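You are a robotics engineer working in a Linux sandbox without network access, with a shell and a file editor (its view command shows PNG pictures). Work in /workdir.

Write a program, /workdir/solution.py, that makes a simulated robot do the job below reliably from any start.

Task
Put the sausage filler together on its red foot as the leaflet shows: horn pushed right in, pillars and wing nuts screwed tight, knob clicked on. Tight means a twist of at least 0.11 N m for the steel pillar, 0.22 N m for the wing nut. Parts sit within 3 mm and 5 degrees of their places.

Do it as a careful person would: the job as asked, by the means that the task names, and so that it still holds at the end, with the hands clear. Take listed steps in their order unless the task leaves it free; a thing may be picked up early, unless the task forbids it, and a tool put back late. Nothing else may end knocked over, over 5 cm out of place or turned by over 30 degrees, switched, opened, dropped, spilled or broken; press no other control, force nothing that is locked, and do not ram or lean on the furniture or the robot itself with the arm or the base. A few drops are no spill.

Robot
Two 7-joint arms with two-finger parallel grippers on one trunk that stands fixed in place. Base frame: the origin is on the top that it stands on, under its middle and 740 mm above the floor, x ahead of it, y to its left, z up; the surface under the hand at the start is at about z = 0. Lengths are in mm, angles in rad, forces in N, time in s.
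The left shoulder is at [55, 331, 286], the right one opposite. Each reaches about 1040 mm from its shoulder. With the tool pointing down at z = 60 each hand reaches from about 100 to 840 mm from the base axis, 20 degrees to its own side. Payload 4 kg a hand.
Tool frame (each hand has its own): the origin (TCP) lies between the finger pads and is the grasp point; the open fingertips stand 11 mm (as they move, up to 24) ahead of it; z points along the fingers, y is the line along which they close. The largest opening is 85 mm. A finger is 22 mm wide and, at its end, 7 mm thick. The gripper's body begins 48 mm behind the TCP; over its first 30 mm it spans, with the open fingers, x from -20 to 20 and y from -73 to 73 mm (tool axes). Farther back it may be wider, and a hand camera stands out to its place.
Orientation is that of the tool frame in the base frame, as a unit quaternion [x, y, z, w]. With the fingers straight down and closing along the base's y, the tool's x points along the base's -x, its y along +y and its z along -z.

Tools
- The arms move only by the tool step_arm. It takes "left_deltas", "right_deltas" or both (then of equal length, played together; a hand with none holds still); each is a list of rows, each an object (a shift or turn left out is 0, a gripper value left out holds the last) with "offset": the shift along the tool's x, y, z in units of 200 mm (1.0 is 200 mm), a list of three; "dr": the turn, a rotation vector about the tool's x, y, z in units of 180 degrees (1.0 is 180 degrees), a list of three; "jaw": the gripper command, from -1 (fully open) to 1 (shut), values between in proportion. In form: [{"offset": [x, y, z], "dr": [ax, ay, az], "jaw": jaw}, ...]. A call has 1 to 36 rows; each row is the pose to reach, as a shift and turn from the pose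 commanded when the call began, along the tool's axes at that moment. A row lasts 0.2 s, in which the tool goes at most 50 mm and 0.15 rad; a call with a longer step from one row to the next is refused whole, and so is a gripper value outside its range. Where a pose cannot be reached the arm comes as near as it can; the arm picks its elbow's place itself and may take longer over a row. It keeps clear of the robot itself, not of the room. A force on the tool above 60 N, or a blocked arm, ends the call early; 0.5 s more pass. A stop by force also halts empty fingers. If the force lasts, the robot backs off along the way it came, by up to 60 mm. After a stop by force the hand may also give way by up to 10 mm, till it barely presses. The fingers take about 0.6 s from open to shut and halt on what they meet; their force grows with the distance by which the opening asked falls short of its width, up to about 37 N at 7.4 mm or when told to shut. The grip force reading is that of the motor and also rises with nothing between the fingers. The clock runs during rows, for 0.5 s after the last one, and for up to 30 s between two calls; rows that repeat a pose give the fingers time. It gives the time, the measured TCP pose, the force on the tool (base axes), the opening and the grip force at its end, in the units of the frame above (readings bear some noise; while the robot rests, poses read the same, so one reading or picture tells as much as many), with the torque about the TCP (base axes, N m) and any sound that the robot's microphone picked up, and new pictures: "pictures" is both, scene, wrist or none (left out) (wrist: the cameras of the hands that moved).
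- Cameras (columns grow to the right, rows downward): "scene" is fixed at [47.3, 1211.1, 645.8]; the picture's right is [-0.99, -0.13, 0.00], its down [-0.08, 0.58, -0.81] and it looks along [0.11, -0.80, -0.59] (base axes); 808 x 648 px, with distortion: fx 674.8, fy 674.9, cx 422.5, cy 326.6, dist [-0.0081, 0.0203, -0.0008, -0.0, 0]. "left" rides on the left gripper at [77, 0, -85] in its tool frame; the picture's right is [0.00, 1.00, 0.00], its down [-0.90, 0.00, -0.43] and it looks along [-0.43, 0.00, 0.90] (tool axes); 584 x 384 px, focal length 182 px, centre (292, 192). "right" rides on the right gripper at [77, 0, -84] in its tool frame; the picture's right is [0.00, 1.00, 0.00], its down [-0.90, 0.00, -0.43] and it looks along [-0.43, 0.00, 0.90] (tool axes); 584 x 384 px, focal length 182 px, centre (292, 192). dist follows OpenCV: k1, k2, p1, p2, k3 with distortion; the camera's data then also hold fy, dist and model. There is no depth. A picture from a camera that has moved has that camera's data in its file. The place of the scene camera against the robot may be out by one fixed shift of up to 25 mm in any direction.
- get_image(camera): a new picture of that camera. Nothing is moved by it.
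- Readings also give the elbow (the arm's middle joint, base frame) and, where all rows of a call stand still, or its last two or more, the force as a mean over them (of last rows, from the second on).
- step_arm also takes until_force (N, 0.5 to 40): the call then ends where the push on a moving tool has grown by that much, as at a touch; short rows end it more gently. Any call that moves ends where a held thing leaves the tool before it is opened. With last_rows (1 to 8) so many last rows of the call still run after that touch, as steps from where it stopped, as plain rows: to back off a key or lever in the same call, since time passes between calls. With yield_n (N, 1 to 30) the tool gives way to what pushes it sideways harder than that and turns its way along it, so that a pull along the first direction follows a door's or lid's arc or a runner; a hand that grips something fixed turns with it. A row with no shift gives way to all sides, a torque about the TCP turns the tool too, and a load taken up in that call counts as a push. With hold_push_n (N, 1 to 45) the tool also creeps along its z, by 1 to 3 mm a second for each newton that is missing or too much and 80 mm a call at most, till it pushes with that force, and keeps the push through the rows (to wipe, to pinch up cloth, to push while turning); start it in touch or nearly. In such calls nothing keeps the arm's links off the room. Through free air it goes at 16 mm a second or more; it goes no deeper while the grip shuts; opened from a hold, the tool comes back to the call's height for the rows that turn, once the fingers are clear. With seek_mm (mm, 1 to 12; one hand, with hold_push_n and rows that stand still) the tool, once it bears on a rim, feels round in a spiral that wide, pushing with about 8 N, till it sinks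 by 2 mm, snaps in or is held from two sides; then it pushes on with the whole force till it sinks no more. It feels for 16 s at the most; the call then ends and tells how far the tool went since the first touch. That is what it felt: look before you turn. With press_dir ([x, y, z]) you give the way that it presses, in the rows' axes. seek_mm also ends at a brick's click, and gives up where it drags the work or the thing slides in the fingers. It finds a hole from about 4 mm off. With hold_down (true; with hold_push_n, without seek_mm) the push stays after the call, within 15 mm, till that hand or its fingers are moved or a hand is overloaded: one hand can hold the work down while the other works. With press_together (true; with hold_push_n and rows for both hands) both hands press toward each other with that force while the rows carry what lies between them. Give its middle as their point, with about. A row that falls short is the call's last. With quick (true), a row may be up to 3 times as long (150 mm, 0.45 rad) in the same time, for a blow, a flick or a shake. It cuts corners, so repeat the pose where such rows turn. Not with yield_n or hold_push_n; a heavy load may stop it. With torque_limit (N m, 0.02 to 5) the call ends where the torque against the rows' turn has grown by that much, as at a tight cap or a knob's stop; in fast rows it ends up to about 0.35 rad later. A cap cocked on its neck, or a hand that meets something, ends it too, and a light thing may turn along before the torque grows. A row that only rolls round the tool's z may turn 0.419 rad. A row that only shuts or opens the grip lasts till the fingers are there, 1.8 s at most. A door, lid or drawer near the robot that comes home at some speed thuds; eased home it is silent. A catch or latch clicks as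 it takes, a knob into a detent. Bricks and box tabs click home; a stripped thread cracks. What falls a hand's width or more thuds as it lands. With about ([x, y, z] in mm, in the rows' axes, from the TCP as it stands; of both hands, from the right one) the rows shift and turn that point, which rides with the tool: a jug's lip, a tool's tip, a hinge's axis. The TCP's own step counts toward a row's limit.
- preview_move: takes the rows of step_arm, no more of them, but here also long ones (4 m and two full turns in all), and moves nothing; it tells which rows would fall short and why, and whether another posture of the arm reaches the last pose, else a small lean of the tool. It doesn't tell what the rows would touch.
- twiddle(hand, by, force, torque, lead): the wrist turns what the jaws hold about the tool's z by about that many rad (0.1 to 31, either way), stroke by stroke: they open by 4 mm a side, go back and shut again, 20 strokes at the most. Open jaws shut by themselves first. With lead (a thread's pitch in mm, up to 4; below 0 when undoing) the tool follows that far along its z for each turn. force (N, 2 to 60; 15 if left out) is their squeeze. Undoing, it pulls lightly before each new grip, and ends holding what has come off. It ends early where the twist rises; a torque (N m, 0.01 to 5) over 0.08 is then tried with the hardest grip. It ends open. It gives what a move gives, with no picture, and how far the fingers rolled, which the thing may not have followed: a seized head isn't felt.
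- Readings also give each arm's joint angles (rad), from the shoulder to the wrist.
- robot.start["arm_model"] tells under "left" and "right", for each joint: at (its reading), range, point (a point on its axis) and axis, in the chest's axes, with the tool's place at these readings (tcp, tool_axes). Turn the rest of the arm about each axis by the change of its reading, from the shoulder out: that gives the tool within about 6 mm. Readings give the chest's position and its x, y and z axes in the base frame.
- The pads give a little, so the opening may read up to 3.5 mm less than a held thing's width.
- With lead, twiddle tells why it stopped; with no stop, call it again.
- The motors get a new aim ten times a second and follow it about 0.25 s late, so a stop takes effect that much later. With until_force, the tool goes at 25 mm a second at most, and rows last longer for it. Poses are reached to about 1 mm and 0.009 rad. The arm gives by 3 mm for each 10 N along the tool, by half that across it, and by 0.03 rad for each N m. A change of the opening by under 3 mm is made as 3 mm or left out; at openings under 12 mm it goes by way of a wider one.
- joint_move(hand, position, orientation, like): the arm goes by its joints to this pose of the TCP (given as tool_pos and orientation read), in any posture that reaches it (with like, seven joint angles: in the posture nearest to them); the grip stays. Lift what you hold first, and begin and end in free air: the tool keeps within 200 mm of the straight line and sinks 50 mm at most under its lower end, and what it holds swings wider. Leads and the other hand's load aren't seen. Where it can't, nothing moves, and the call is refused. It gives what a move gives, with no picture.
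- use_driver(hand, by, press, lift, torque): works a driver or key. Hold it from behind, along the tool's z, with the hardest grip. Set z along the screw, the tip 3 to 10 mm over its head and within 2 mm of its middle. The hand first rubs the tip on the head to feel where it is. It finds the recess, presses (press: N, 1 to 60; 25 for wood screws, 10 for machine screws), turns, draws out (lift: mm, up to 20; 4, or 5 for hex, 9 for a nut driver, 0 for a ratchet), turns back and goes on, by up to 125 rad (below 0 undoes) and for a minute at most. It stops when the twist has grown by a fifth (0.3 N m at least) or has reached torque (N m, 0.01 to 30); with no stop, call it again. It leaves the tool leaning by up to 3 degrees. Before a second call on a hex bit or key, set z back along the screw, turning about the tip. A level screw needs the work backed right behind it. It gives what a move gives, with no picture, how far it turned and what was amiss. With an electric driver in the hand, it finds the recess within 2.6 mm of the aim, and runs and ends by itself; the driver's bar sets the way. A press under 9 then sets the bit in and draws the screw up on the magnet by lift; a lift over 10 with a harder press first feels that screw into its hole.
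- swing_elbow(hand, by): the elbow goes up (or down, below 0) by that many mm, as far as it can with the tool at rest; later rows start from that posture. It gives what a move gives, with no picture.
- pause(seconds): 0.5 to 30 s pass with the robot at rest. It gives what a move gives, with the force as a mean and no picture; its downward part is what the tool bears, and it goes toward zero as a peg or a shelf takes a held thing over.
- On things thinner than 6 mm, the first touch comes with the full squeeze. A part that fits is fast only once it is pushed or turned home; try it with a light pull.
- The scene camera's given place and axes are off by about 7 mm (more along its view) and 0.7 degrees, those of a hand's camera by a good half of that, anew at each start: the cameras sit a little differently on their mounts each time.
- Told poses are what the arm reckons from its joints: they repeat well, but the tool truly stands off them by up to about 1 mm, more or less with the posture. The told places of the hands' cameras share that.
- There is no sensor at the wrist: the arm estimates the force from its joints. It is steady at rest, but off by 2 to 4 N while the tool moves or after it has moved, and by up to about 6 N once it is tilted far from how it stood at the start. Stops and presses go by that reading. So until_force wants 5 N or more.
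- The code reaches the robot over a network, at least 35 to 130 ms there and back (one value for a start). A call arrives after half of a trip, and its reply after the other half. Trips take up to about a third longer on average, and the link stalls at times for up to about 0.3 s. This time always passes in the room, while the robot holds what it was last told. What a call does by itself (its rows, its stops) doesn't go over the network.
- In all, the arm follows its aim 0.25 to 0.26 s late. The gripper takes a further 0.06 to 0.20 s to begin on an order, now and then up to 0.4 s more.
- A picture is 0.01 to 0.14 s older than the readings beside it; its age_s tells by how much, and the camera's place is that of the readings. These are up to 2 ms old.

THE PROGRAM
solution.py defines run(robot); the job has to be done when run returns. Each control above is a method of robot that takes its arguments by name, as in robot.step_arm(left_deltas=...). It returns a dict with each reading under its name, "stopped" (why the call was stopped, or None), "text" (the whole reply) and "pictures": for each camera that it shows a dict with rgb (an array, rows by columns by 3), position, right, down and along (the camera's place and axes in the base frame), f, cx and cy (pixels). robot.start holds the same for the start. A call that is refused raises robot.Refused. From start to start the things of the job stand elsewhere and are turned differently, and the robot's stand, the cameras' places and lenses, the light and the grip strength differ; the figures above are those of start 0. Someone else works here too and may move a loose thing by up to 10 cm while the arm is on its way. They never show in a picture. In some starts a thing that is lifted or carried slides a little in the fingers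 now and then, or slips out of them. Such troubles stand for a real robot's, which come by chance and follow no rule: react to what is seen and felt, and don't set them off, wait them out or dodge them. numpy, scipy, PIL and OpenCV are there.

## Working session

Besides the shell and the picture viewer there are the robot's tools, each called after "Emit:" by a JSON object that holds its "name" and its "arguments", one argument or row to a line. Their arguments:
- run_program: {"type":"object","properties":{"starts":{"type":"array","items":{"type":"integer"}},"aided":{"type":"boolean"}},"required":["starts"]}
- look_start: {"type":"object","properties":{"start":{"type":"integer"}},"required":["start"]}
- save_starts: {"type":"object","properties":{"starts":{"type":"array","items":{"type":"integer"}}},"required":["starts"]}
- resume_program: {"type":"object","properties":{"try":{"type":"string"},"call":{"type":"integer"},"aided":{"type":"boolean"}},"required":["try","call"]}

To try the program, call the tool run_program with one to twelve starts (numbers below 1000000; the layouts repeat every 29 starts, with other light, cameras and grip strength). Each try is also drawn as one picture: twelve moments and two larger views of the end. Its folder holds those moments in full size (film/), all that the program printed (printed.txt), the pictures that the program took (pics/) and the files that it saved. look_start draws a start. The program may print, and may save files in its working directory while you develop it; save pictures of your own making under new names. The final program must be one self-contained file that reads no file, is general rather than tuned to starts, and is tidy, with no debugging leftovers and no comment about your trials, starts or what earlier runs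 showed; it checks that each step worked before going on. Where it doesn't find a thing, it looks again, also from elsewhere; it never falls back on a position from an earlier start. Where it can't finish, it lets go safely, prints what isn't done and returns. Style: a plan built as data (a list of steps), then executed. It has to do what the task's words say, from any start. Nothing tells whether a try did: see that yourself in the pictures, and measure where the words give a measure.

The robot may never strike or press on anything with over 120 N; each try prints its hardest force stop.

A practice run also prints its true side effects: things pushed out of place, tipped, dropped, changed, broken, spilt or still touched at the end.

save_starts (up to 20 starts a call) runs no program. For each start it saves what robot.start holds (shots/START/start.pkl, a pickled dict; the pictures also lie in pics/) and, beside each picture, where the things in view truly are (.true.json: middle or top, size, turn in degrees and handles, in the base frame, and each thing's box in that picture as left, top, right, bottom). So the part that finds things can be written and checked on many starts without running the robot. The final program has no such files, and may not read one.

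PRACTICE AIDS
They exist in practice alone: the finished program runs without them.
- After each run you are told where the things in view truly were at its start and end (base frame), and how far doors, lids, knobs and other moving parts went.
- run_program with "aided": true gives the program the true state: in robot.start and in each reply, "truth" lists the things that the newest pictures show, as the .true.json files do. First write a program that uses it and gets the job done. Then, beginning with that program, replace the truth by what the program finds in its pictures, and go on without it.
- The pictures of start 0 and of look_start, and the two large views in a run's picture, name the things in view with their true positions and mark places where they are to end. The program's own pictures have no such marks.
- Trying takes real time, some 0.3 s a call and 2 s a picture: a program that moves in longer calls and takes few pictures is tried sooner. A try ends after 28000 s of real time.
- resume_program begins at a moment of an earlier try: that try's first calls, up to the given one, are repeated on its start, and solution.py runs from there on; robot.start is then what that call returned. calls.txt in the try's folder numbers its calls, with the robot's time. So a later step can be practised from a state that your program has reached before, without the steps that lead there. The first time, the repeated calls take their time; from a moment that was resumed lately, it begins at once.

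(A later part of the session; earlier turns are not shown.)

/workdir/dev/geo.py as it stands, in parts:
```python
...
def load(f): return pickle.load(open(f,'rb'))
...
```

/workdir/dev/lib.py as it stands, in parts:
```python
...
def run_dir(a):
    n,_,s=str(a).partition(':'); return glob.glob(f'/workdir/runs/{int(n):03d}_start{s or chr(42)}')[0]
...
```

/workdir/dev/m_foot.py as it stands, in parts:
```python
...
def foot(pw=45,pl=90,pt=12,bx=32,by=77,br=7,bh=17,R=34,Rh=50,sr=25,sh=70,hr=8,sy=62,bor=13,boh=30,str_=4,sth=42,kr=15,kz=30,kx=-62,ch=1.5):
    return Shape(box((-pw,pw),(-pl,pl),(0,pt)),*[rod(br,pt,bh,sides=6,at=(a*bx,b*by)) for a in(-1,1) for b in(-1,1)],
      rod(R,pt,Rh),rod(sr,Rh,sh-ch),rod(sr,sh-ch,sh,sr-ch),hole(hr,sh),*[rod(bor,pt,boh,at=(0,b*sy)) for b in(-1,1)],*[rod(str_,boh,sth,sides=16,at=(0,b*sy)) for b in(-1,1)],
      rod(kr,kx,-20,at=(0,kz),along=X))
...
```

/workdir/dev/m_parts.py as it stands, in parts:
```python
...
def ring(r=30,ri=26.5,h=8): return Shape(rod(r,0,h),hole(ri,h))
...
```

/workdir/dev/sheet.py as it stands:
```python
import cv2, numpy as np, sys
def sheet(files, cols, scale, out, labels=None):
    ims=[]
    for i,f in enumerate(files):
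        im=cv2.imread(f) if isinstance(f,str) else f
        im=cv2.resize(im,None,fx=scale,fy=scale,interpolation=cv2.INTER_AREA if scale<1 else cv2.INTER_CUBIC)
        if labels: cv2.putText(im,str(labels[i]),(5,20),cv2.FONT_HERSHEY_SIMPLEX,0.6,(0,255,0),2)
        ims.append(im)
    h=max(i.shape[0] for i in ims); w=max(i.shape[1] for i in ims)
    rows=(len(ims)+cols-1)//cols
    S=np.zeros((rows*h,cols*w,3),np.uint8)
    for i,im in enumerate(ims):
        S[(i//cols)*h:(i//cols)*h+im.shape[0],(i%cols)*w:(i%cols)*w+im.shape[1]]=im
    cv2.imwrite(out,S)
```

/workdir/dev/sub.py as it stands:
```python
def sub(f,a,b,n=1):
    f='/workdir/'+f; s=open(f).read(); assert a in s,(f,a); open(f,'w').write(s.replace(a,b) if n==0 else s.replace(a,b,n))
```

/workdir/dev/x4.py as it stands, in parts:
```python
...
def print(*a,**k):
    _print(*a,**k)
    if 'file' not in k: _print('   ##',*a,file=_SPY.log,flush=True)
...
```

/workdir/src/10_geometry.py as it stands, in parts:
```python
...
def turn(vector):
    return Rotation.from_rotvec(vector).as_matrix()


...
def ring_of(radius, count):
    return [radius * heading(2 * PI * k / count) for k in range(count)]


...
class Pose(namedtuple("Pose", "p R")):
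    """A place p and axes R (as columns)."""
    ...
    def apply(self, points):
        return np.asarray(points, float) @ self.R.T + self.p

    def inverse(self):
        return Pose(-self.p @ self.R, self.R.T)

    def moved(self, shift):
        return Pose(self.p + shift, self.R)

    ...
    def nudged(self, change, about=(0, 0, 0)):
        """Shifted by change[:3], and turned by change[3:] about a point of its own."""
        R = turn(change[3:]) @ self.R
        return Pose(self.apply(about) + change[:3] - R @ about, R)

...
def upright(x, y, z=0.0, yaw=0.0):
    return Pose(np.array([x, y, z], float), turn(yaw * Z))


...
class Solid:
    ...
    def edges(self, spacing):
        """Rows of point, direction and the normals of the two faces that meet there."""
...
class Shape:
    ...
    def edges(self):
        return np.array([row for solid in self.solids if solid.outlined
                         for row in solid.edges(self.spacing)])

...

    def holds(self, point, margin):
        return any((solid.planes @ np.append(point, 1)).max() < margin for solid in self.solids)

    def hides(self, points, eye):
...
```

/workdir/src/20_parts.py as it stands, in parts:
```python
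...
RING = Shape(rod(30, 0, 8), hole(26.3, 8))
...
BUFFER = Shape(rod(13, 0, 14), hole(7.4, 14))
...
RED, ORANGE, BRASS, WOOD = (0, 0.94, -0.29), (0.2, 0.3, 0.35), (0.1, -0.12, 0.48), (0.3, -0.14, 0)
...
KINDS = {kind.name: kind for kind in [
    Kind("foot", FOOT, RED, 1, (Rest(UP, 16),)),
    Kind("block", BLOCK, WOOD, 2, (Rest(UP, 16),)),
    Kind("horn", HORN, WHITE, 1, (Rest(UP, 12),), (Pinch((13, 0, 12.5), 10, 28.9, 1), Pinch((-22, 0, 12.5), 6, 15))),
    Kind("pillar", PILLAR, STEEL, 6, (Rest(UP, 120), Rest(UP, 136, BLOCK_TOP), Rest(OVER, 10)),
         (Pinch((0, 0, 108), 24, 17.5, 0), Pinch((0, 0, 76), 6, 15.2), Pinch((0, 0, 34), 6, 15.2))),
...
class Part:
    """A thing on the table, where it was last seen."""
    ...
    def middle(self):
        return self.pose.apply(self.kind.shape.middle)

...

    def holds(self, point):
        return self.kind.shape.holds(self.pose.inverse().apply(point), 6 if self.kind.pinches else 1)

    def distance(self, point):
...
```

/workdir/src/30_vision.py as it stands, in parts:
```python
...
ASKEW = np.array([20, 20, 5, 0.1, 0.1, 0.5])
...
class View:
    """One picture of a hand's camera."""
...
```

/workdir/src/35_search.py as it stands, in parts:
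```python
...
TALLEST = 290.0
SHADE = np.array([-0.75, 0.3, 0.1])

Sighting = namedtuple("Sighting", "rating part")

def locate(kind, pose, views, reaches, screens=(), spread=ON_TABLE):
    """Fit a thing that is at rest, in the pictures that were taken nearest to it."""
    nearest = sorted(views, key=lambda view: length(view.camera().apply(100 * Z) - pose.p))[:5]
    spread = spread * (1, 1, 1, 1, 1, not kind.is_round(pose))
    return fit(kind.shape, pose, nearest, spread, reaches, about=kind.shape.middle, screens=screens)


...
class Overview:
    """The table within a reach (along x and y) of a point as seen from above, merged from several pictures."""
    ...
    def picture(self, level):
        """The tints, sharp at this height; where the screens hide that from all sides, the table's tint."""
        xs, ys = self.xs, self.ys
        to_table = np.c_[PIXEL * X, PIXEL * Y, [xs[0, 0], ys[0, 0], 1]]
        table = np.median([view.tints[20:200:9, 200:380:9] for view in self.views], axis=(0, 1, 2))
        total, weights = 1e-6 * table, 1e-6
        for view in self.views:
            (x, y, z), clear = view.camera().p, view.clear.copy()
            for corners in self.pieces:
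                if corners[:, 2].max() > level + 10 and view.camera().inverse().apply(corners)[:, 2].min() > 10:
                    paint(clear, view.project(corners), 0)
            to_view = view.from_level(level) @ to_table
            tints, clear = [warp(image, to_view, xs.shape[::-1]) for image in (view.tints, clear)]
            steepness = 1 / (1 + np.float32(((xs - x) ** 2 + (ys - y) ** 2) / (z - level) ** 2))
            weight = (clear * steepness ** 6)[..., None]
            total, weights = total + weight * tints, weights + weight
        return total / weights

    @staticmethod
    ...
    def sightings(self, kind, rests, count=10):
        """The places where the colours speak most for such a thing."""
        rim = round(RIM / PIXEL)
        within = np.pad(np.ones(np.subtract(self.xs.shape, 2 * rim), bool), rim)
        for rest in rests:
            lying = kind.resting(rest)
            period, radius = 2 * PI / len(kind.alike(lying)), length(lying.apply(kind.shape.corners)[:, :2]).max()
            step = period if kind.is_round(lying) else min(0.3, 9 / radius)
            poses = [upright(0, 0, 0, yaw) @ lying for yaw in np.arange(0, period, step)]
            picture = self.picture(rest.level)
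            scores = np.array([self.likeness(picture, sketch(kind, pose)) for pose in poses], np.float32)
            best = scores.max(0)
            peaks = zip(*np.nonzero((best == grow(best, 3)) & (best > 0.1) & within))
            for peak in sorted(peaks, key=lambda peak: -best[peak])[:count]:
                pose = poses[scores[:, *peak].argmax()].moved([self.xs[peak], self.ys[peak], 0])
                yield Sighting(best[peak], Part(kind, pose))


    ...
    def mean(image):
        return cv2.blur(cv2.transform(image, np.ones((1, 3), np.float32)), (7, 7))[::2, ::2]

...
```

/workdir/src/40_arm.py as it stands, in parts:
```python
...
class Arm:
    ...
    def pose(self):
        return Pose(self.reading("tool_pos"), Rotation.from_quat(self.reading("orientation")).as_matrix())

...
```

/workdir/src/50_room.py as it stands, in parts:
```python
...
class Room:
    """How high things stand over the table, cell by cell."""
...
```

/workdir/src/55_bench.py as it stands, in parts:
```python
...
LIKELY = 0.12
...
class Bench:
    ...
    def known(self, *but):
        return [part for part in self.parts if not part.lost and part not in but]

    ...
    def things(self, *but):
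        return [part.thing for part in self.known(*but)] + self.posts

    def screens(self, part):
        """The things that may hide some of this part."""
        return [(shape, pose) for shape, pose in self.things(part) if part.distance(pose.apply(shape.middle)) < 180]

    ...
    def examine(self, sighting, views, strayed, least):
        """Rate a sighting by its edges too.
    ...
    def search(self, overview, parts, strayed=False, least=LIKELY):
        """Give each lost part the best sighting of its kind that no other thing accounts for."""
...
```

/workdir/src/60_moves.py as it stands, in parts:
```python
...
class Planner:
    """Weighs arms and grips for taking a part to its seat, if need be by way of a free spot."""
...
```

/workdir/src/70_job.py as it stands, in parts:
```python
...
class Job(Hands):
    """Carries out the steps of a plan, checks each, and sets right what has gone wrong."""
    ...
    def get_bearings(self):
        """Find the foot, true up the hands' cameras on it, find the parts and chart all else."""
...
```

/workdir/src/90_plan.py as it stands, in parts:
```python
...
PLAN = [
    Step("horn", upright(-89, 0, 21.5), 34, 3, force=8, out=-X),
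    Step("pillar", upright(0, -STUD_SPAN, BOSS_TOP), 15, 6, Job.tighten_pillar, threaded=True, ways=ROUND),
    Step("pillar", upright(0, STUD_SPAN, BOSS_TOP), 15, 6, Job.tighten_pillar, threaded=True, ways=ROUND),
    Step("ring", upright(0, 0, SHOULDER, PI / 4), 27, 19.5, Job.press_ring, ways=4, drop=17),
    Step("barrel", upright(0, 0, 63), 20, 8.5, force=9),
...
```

```bash
cd /workdir && mkdir -p dev/clean && cat > dev/cr.py <<'E'
"""Job state from a clean run's pictures: clean_job(run); as a script: cr.py RUN:START writes dev/clean/RUN_startN"""
from lib import *
import time
MOUNT=Pose(np.array([76.9,0,-84.5]),turn(np.array([-349.1,-349.1,1542.7])/1000))
class _R:
    Refused=KeyError
def pics(run):
    F=[f for f in glob.glob(run_dir(run)+'/pics/*_[lr]*.png')]; k=lambda f:int(os.path.basename(f).split('_')[0])
    return {k(f):f for f in sorted(F,key=k) if k(f)}
def picture(f):
    p=json.load(open(f[:-3]+'json')); p['rgb']=cv2.imread(f)[...,::-1].copy(); return p
def side_of(f): return 'right' if 'right' in os.path.basename(f) else 'left'
def view(job,run,k,w=85):
    f=pics(run)[k]; p=picture(f); cam=Pose(np.array(p['position'],float),Rotation.from_matrix(np.c_[p['right'],p['down'],p['along']]).as_matrix())
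    return View(p,job.rig.arms[side_of(f)=='right'].lens,cam@MOUNT.inverse(),w)
def out_dir(run): return '/workdir/dev/clean/'+os.path.basename(run_dir(run))
def new_job():
    r=_R(); r.start=pickle.load(open('/workdir/runs/066_start144/start.pkl','rb')); return Job(r,PLAN)
def make(run,arm_y=None):
    job=new_job(); P=list(pics(run)); queue=list(P)
    job.park=lambda:None
    job.sweep=lambda arm,shift:[view(job,run,queue.pop(0)) for _ in range(16)]
    job.circle=lambda arm,point:[view(job,run,queue.pop(0)) for _ in range(4)]
    job.get_bearings(); b=job.bench; d=out_dir(run); os.makedirs(d,exist_ok=True)
    for i,k in enumerate(P[:32]): f=pics(run)[k]; pickle.dump({'pictures':{side_of(f):picture(f)}},open(f'{d}/r{i:04d}.pkl','wb'))
    pickle.dump(job.rig.readings,open(d+'/start.pkl','wb'))
    for k in range(12):
        st=dict(parts=[(p.pose and tuple(p.pose),p.lost,p.fitted) for p in b.parts],others=b.others.heights.astype(np.float16),first=[(p.kind.name,tuple(p.pose)) for p in b.first_places],area=b.kit_area.points,
            lens=[(a.lens.error,[(tuple(t),tuple(c)) for t,c in a.lens.sightings[-4:]]) for a in job.rig.arms],feet={a.side:tuple(p) for a,p in job.feet.items()},arm='left')
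        pickle.dump(st,open(f'{d}/state{k}.pkl','wb'))
        if k<11: p=b.parts[2+k]; p.pose,p.fitted=b.foot.pose@PLAN[k].seat,True
def clean_job(run,k):
    d=out_dir(run); job=new_job(); b=job.bench; st=pickle.load(open(f'{d}/state{k}.pkl','rb'))
    for p,(pose,p.lost,p.fitted) in zip(b.parts,st['parts']): p.pose=pose and Pose(*pose)
    b.others=Room(st['others'].astype(np.float32)); b.kit_area=Delaunay(st['area'])
    for a,(e,s) in zip(job.rig.arms,st['lens']):
        a.lens.error=e
        if a.side in st['feet']: job.feet[a]=Pose(*st['feet'][a.side])
    b.first_places=[Part(KINDS[n],Pose(*p)) for n,p in st['first']]
    b.survey=[view(job,run,k) for k in list(pics(run))[:32]]
    job.planner=Planner(b,list(job.feet),[(KINDS[s.kind].shape,b.foot.pose@s.seat.moved(j*s.entry*s.out)) for s in PLAN for j in (0,1)])
    return job
if __name__=='__main__':
    for run in sys.argv[1:]: t=time.time(); make(run); j=clean_job(run,0); print(run,[(p.kind.name,p.middle.round()) for p in j.bench.known()],time.time()-t)
E
python3 - <<'E'
import pickle
for r in ('066_start144','066_start126','065_start113'):
    s=pickle.load(open(f'/workdir/runs/{r}/start.pkl','rb')); print(s['chest position'],s['arm_model']['left']['point'][0])
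E
(python3 dev/cr.py 73:318 & python3 dev/cr.py 73:321; wait)
```

```text
[0.1, 0.1, 285.7] [60.0, 330.0, -128.3]
[0.1, -0.1, 286.0] [60.0, 330.0, -128.3]
[-0.0, -0.1, 285.9] [60.0, 330.0, -128.3]
73:321 [('foot', array([ 302., -130.,   37.])), ('block', array([222.,  10.,  13.])), ('horn', array([374.,  28.,  13.])), ('pillar', array([245.,  29.,  88.])), ('pillar', array([198.,  -9.,  88.])), ('ring', array([ 301., -291.,    4.])), ('barrel', array([ 161., -394.,   45.])), ('piston', array([ 391., -198.,   66.])), ('crossbar', array([ 86., 117.,   7.])), ('nut', array([402., 146.,  10.])), ('nut', array([223., 109.,  10.])), ('buffer', array([ 189., -152.,    7.])), ('knob', array([ 540., -330.,   16.]))] 41.25551891326904
73:318 [('foot', array([302., -30.,  37.])), ('block', array([334., 117.,  13.])), ('horn', array([329., 246.,  13.])), ('pillar', array([308., 131.,  88.])), ('pillar', array([360., 102.,  88.])), ('ring', array([ 160., -381.,    4.])), ('barrel', array([181.,  16.,  45.])), ('piston', array([ 109., -173.,   66.])), ('crossbar', array([113., 176.,   7.])), ('nut', array([258., 313.,  10.])), ('nut', array([129., 245.,  10.])), ('buffer', array([ 315., -231.,    7.])), ('knob', array([ 293., -289.,   16.]))] 41.67400121688843
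```

```bash
cd /workdir && cat > dev/t.py <<'E'
from cr import *
run='73:321'; job=clean_job(run,3); b=job.bench; ring=b.parts[5]; ring.lost=True
views=[view(job,run,k) for k in (265,267,269,271)]
ov=Overview(views,b.foot.pose.p,(230,230),b.things())
for s in ov.sightings(ring.kind,ring.kind.rests):
    r=b.examine(s,views,True,LIKELY); f=r.part
    print(round(s.rating,2),s.part.middle.round(),'->',round(r.rating,2),f.middle.round(1),round(np.degrees(np.arccos(f.pose.R[2,2]))),[o.kind.name for o in b.known() if o.holds(f.middle) or f.holds(o.middle)])
print('----')
run='73:318'; job=clean_job(run,9); b=job.bench; part=b.parts[11]; part.lost=True
views=[view(job,run,k) for k in (709,711,713,715)]
seat=job.feet[job.rig.arms[0]]@PLAN[9].seat; part.pose=seat; sc=b.screens(part)
t=time.time()
for h in (0,10,20,25,30,35,40):
    print(h,[(round(f.support,2),*f.pose.apply(BUFFER.middle).round().astype(int).tolist(),round(np.degrees(np.arccos(f.pose.R[2,2])))) for f in [locate(part.kind,seat.nudged(np.r_[h*Z,tl],BUFFER.middle),views,(6,4,3,2,1.5),sc,ASKEW) for tl in [0*Z]+ring_of(0.3,6)]])
print(time.time()-t)
E
python3 dev/t.py
```

```text
0.25 [ 270. -216.    4.] -> 0.13 [ 271.2 -214.8    4. ] 0 ['foot']
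0.19 [ 480. -220.    4.] -> -0.0 [ 483.  -219.1    4. ] 0 []
0.18 [ 466. -138.    4.] -> 0.0 [ 468.1 -134.6    4. ] 0 []
0.18 [ 474. -182.    4.] -> -0.0 [ 477.4 -182.3    4. ] 0 []
0.17 [430.  40.   4.] -> -0.01 [433.   40.4   4. ] 0 []
0.17 [420.  84.   4.] -> -0.0 [422.4  85.6   4. ] 0 []
0.16 [ 370. -340.    4.] -> -0.01 [ 371.2 -340.5    4. ] 0 []
0.16 [ 180. -174.    4.] -> -0.01 [ 179.1 -172.5    4. ] 0 ['buffer']
0.15 [ 326. -196.    4.] -> 0.01 [ 325.1 -192.3    4. ] 0 ['foot']
0.15 [ 436. -152.    4.] -> 0.0 [ 436.1 -153.9    4. ] 0 []
----
0 [(np.float64(0.22), 311, -28, 179, 21), (np.float64(0.23), 311, -27, 178, 31), (np.float64(0.23), 308, -28, 178, 25), (np.float64(0.25), 309, -30, 175, 6), (np.float64(0.23), 310, -33, 180, 25), (np.float64(0.21), 313, -31, 177, 25), (np.float64(0.24), 311, -29, 181, 19)]
10 [(np.float64(0.25), 310, -30, 191, 2), (np.float64(0.23), 310, -30, 189, 11), (np.float64(0.27), 310, -30, 188, 23), (np.float64(0.26), 310, -30, 190, 23), (np.float64(0.24), 310, -30, 189, 20), (np.float64(0.23), 311, -31, 187, 16), (np.float64(0.27), 310, -30, 191, 9)]
20 [(np.float64(0.3), 309, -31, 194, 4), (np.float64(0.3), 309, -31, 196, 8), (np.float64(0.28), 308, -30, 196, 17), (np.float64(0.32), 308, -31, 196, 20), (np.float64(0.31), 309, -32, 194, 6), (np.float64(0.3), 309, -32, 195, 6), (np.float64(0.3), 310, -31, 196, 11)]
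25 [(np.float64(0.28), 309, -29, 202, 5), (np.float64(0.27), 309, -29, 201, 21), (np.float64(0.29), 310, -29, 202, 24), (np.float64(0.28), 309, -31, 197, 15), (np.float64(0.27), 310, -31, 201, 19), (np.float64(0.29), 311, -30, 201, 19), (np.float64(0.26), 311, -29, 198, 19)]
30 [(np.float64(0.28), 310, -29, 206, 6), (np.float64(0.33), 313, -29, 207, 30), (np.float64(0.29), 312, -30, 206, 21), (np.float64(0.78), 312, -29, 208, 33), (np.float64(0.29), 310, -29, 207, 17), (np.float64(0.32), 312, -28, 208, 27), (np.float64(0.33), 312, -28, 208, 26)]
35 [(np.float64(0.26), 312, -29, 211, 13), (np.float64(0.27), 313, -29, 209, 23), (np.float64(0.31), 313, -30, 211, 15), (np.float64(0.33), 312, -29, 209, 15), (np.float64(0.31), 312, -29, 210, 18), (np.float64(0.3), 312, -29, 210, 26), (np.float64(0.33), 312, -29, 209, 25)]
40 [(np.float64(0.25), 311, -29, 213, 4), (np.float64(0.28), 312, -31, 212, 19), (np.float64(0.31), 313, -30, 213, 13), (np.float64(0.3), 310, -29, 213, 25), (np.float64(0.28), 311, -28, 212, 12), (np.float64(0.29), 311, -29, 212, 19), (np.float64(0.26), 311, -30, 212, 23)]
2.650939702987671
```

```bash
cd /workdir && grep -H "Perhaps\|does not show" runs/0[4-7]*/printed.txt | cut -c1-170; python3 - <<'E'
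import glob,re,collections
S=collections.defaultdict(list)
for f in sorted(glob.glob('/workdir/runs/06*/spy.txt')):
    L=open(f).read().split('\n')
    for i,l in enumerate(L):
        if '> shows_in_place' in l:
            for m in L[i:i+8]:
                g=re.search(r'fit (\w+) n=1 sup=([\d.]+)',m)
                if g: S[g.group(1)].append(float(g.group(2))); break
for k,v in S.items(): print(k,len(v),sorted(v)[:6],sorted(v)[len(v)//2])
E
```

```text
runs/041_start59/printed.txt:horn: the horn does not show in the fingers
runs/041_start79/printed.txt:Perhaps not done: the barrel does not show in its place.
runs/046_start61/printed.txt:Perhaps not done: the ring does not go down the spigot.
runs/046_start62/printed.txt:Perhaps not done: the ring does not go down the spigot.
runs/053_start95/printed.txt:Perhaps not done: the part slipped out of the fingers.
runs/053_start96/printed.txt:Perhaps not done: the part slipped out of the fingers.
runs/065_start115/printed.txt:horn: the horn does not show in its place
runs/067_start141/printed.txt:Perhaps not done: the nut does not show in its place.
runs/073_start321/printed.txt:Perhaps not done: the ring is not to be felt on the spigot.
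runs/073_start321/printed.txt:Perhaps not done: the barrel does not show in its place.
horn 21 [0.16, 0.6, 0.62, 0.62, 0.66, 0.67] 0.7
pillar 40 [0.41, 0.43, 0.44, 0.45, 0.46, 0.47] 0.56
ring 17 [0.43, 0.43, 0.44, 0.45, 0.46, 0.46] 0.48
barrel 17 [0.63, 0.64, 0.64, 0.65, 0.66, 0.68] 0.71
piston 17 [0.47, 0.53, 0.6, 0.6, 0.62, 0.62] 0.63
crossbar 17 [0.49, 0.5, 0.51, 0.52, 0.57, 0.59] 0.61
nut 34 [0.35, 0.45, 0.53, 0.55, 0.6, 0.6] 0.7
buffer 16 [0.48, 0.49, 0.5, 0.52, 0.53, 0.54] 0.57
knob 14 [0.53, 0.59, 0.59, 0.6, 0.6, 0.61] 0.63
```

```bash
cd /workdir && cat dev/sub.py && cp -r src keep/src_072 && cat > dev/p.py <<'E'
from sub import sub
sub('10_geometry','''    def holds(self, point, margin):
        return any((solid.planes @ np.append(point, 1)).max() < margin for solid in self.solids)
''','''    def holds(self, points, margin):
        return np.any([(np.c_[points, np.ones(len(points))] @ solid.planes.T).max(1) < margin
                       for solid in self.solids], axis=0)
''')
sub('20_parts','''    def holds(self, point):
        return self.kind.shape.holds(self.pose.inverse().apply(point), 6 if self.kind.pinches else 1)
''','''    def holds(self, other):
        """Whether the other thing lies within this one, with its middle and a good share of its edges."""
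        points = (self.pose.inverse() @ other.pose).apply([other.kind.shape.middle, *other.kind.shape.points])
        middle, *edges = self.kind.shape.holds(points, 6 if self.kind.pinches else 1)
        return middle and np.mean(edges) > 0.3
''')
sub('35_search','''SHADE = np.array([-0.75, 0.3, 0.1])
''','''SHADE = np.array([-0.75, 0.3, 0.1])
RED_SHARE = np.array([0, 0.84, -0.72])  # gives 1 for the tint of the red parts, and no more than 0 for the others
''')
sub('35_search','''        """The tints, sharp at this height; where the screens hide that from all sides, the table's tint."""
''','''        """The tints against the table's, sharp at this height; 0 where the screens hide that from all sides."""
''')
sub('35_search','''        return total / weights
''','''        return total / weights - table
''')
sub('35_search','''            picture = self.picture(rest.level)
''','''            picture = self.picture(rest.level)
            if self.pieces and kind.tint is not RED:
                picture -= np.maximum(picture @ RED_SHARE, 0)[..., None] * RED
''')
E
python3 dev/p.py; cat > dev/t.py <<'E'
from cr import *
run='73:321'; job=clean_job(run,3); b=job.bench; ring=b.parts[5]; ring.lost=True
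views=[view(job,run,k) for k in (265,267,269,271)]
ov=Overview(views,b.foot.pose.p,(230,230),b.things())
for s in list(ov.sightings(ring.kind,ring.kind.rests))[:4]:
    r=b.examine(s,views,True,LIKELY); f=r.part
    print(round(s.rating,2),s.part.middle.round(),'->',round(r.rating,2),f.middle.round(1),round(np.degrees(np.arccos(f.pose.R[2,2]))),[o.kind.name for o in b.known() if o.holds(f) or f.holds(o)])
P=ov.picture(6); Q=P-np.maximum(P@RED_SHARE,0)[...,None]*RED
def show(P): 
    l=np.linalg.inv(np.array([[1/6,1/6,1/6],[1,-1,0],[0,1,-1]])); return np.clip(np.exp(P@l.T)*(150,110,75),0,255).astype(np.uint8)[...,::-1]
cv2.imwrite('/workdir/dev/out/a.png',cv2.resize(np.hstack([show(P),show(Q)]),None,fx=3,fy=3))
pose=upright(271,-215,0); sc=b.screens(Part(ring.kind,pose))
print('old',locate(ring.kind,pose,b.survey,(2,1.5)).support)
for lift in (0,5,10):
  for tl in [0*Z]+ring_of(0.25,6):
    f=locate(ring.kind,pose.nudged(np.r_[lift*Z,tl]),views,(4,3,2,1.5),sc,ASKEW); print(lift,tl,round(f.support,2),f.pose.apply(RING.middle),round(np.degrees(np.arccos(f.pose.R[2,2]))))
E
python3 dev/t.py
```

```text
def sub(f,a,b,n=1):
    f='/workdir/'+f; s=open(f).read(); assert a in s,(f,a); open(f,'w').write(s.replace(a,b) if n==0 else s.replace(a,b,n))Traceback (most recent call last):
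  File "/workdir/dev/p.py", line 2, in <module>
    sub('10_geometry','''    def holds(self, point, margin):
    ~~~^^^^^^^^^^^^^^^^^^^^^^^^^^^^^^^^^^^^^^^^^^^^^^^^^^^^^
            return any((solid.planes @ np.append(point, 1)).max() < margin for solid in self.solids)
            ^^^^^^^^^^^^^^^^^^^^^^^^^^^^^^^^^^^^^^^^^^^^^^^^^^^^^^^^^^^^^^^^^^^^^^^^^^^^^^^^^^^^^^^^
    ...<2 lines>...
                           for solid in self.solids], axis=0)
                           ^^^^^^^^^^^^^^^^^^^^^^^^^^^^^^^^^^
    ''')
    ^^^^
  File "/workdir/dev/sub.py", line 2, in sub
    f='/workdir/'+f; s=open(f).read(); assert a in s,(f,a); open(f,'w').write(s.replace(a,b) if n==0 else s.replace(a,b,n))
                       ~~~~^^^
FileNotFoundError: [Errno 2] No such file or directory: '/workdir/10_geometry'
Traceback (most recent call last):
  File "/workdir/dev/t.py", line 7, in <module>
    print(round(s.rating,2),s.part.middle.round(),'->',round(r.rating,2),f.middle.round(1),round(np.degrees(np.arccos(f.pose.R[2,2]))),[o.kind.name for o in b.known() if o.holds(f) or f.holds(o)])
                                                                                                                                                                          ~~~~~~~^^^
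  File "<string>", line 340, in holds
  File "<string>", line 58, in apply
TypeError: float() argument must be a string or a real number, not 'Part'
```

View /workdir/dev/out/a.png

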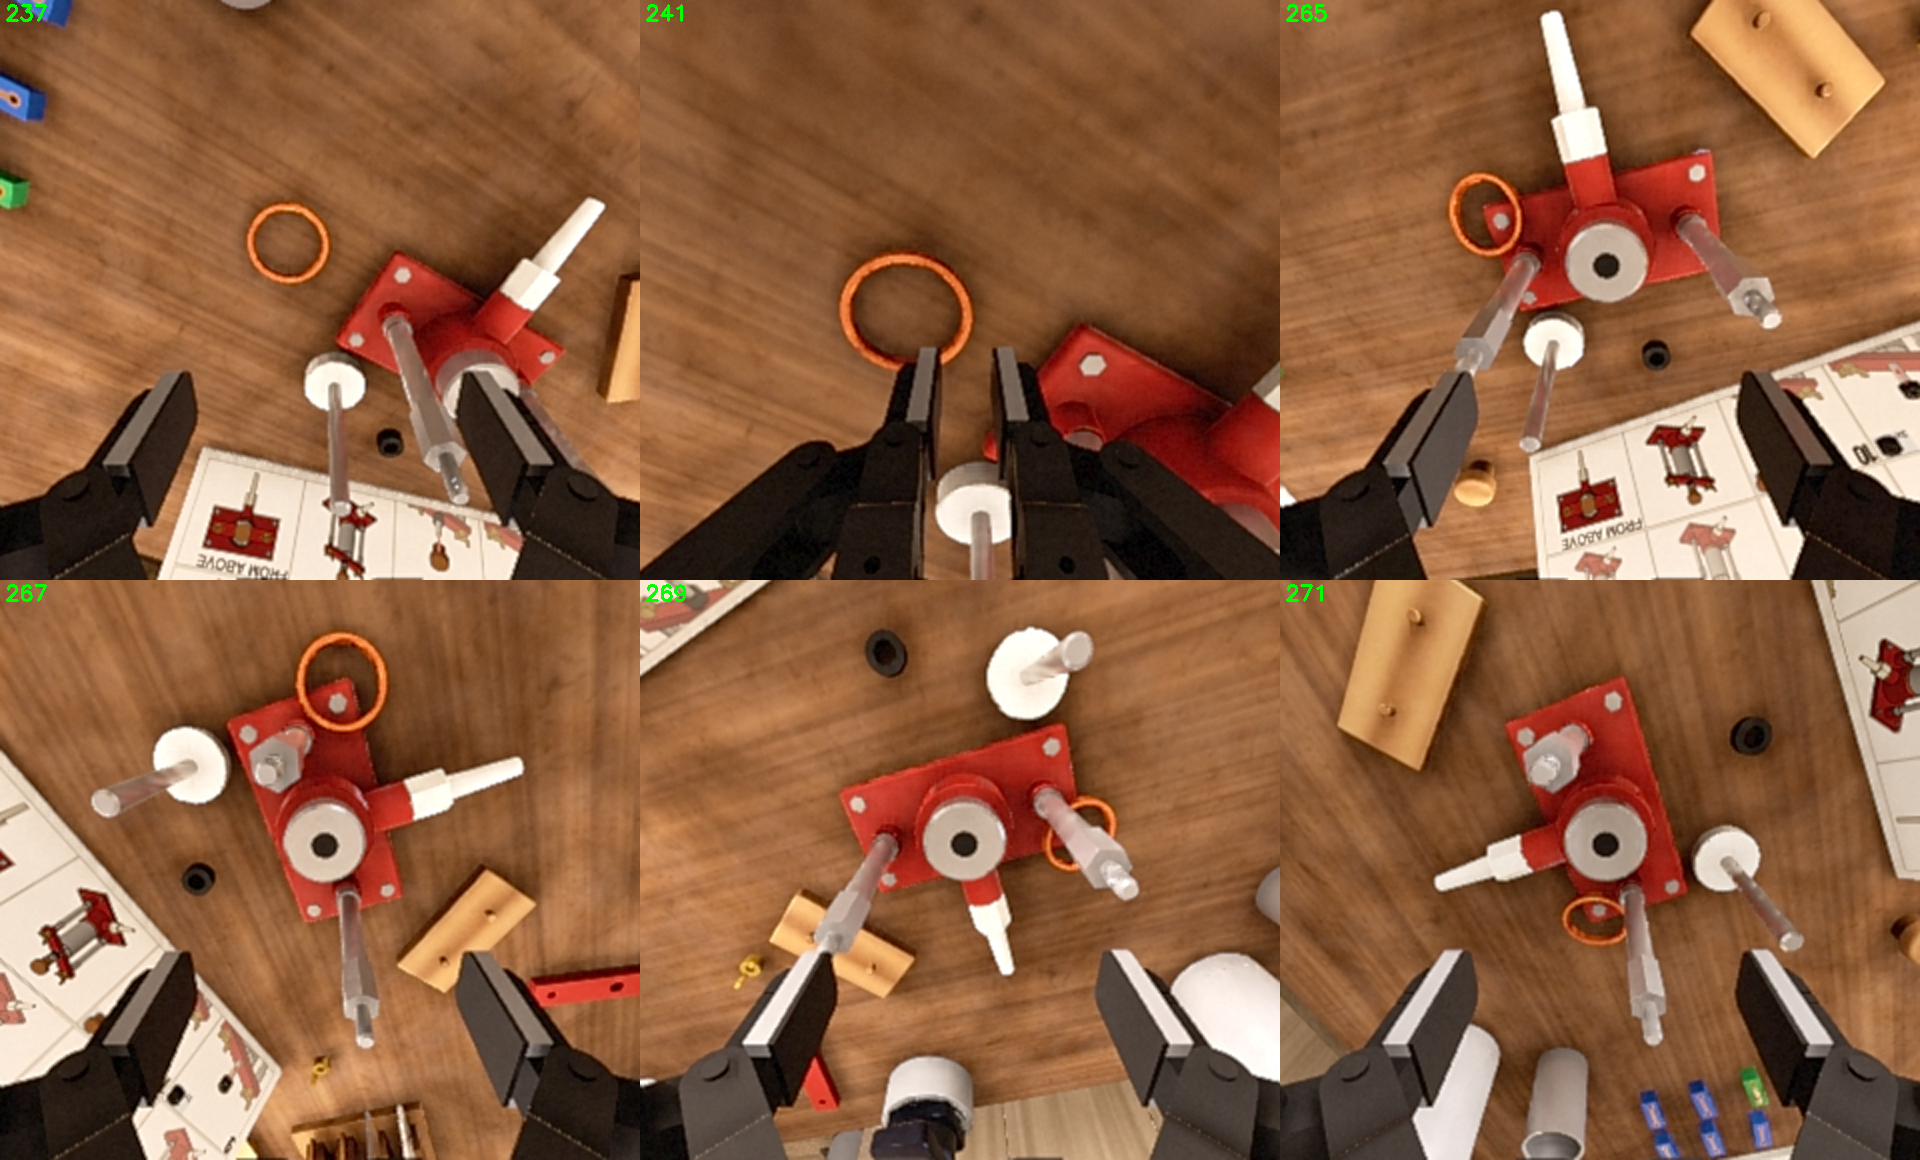

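```bash
cd /workdir && cat > dev/sub.py <<'E'
def sub(f,a,b,n=1):
    f='/workdir/'+(f if '.' in f else f'src/{f}.py'); s=open(f).read(); assert a in s,(f,a); open(f,'w').write(s.replace(a,b) if n==0 else s.replace(a,b,n))
E
python3 dev/p.py && python3 dev/t.py
```

```text
0.46 [ 270. -216.    4.] -> 0.31 [ 271.4 -214.6   11.5] 15 []
0.19 [ 480. -220.    4.] -> -0.0 [ 483.  -219.1    4. ] 0 []
0.19 [ 466. -136.    4.] -> 0.0 [ 468.  -132.8    4. ] 0 []
0.18 [ 326. -204.    4.] -> -0.01 [ 325.4 -202.9    4. ] 0 ['foot']
old 0.09009848646902173
0 [0. 0. 0.] 0.77 [ 271.36 -214.58   11.23] 15
0 [0.25 0.   0.  ] 0.76 [ 271.37 -214.57   11.25] 15
0 [0.13 0.22 0.  ] 0.76 [ 271.31 -214.59   11.  ] 15
0 [-0.12  0.22  0.  ] 0.7 [ 271.26 -214.74    9.53] 13
0 [-0.25  0.    0.  ] 0.65 [ 271.34 -214.7     8.46] 10
0 [-0.13 -0.22  0.  ] 0.76 [ 271.38 -214.61   11.19] 15
0 [ 0.13 -0.22  0.  ] 0.77 [ 271.38 -214.59   11.24] 15
5 [0. 0. 0.] 0.76 [ 271.37 -214.57   11.33] 15
5 [0.25 0.   0.  ] 0.76 [ 271.37 -214.56   11.3 ] 15
5 [0.13 0.22 0.  ] 0.76 [ 271.33 -214.59   11.13] 15
5 [-0.12  0.22  0.  ] 0.72 [ 271.28 -214.69   10.07] 13
5 [-0.25  0.    0.  ] 0.76 [ 271.37 -214.61   11.15] 14
5 [-0.13 -0.22  0.  ] 0.77 [ 271.39 -214.61   11.27] 15
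5 [ 0.13 -0.22  0.  ] 0.77 [ 271.38 -214.58   11.34] 15
10 [0. 0. 0.] 0.77 [ 271.38 -214.56   11.38] 15
10 [0.25 0.   0.  ] 0.76 [ 271.37 -214.55   11.39] 15
10 [0.13 0.22 0.  ] 0.76 [ 271.32 -214.59   11.21] 14
10 [-0.12  0.22  0.  ] 0.76 [ 271.36 -214.6    11.23] 15
10 [-0.25  0.    0.  ] 0.76 [ 271.38 -214.61   11.34] 15
10 [-0.13 -0.22  0.  ] 0.76 [ 271.39 -214.61   11.34] 15
10 [ 0.13 -0.22  0.  ] 0.77 [ 271.38 -214.57   11.38] 15
```

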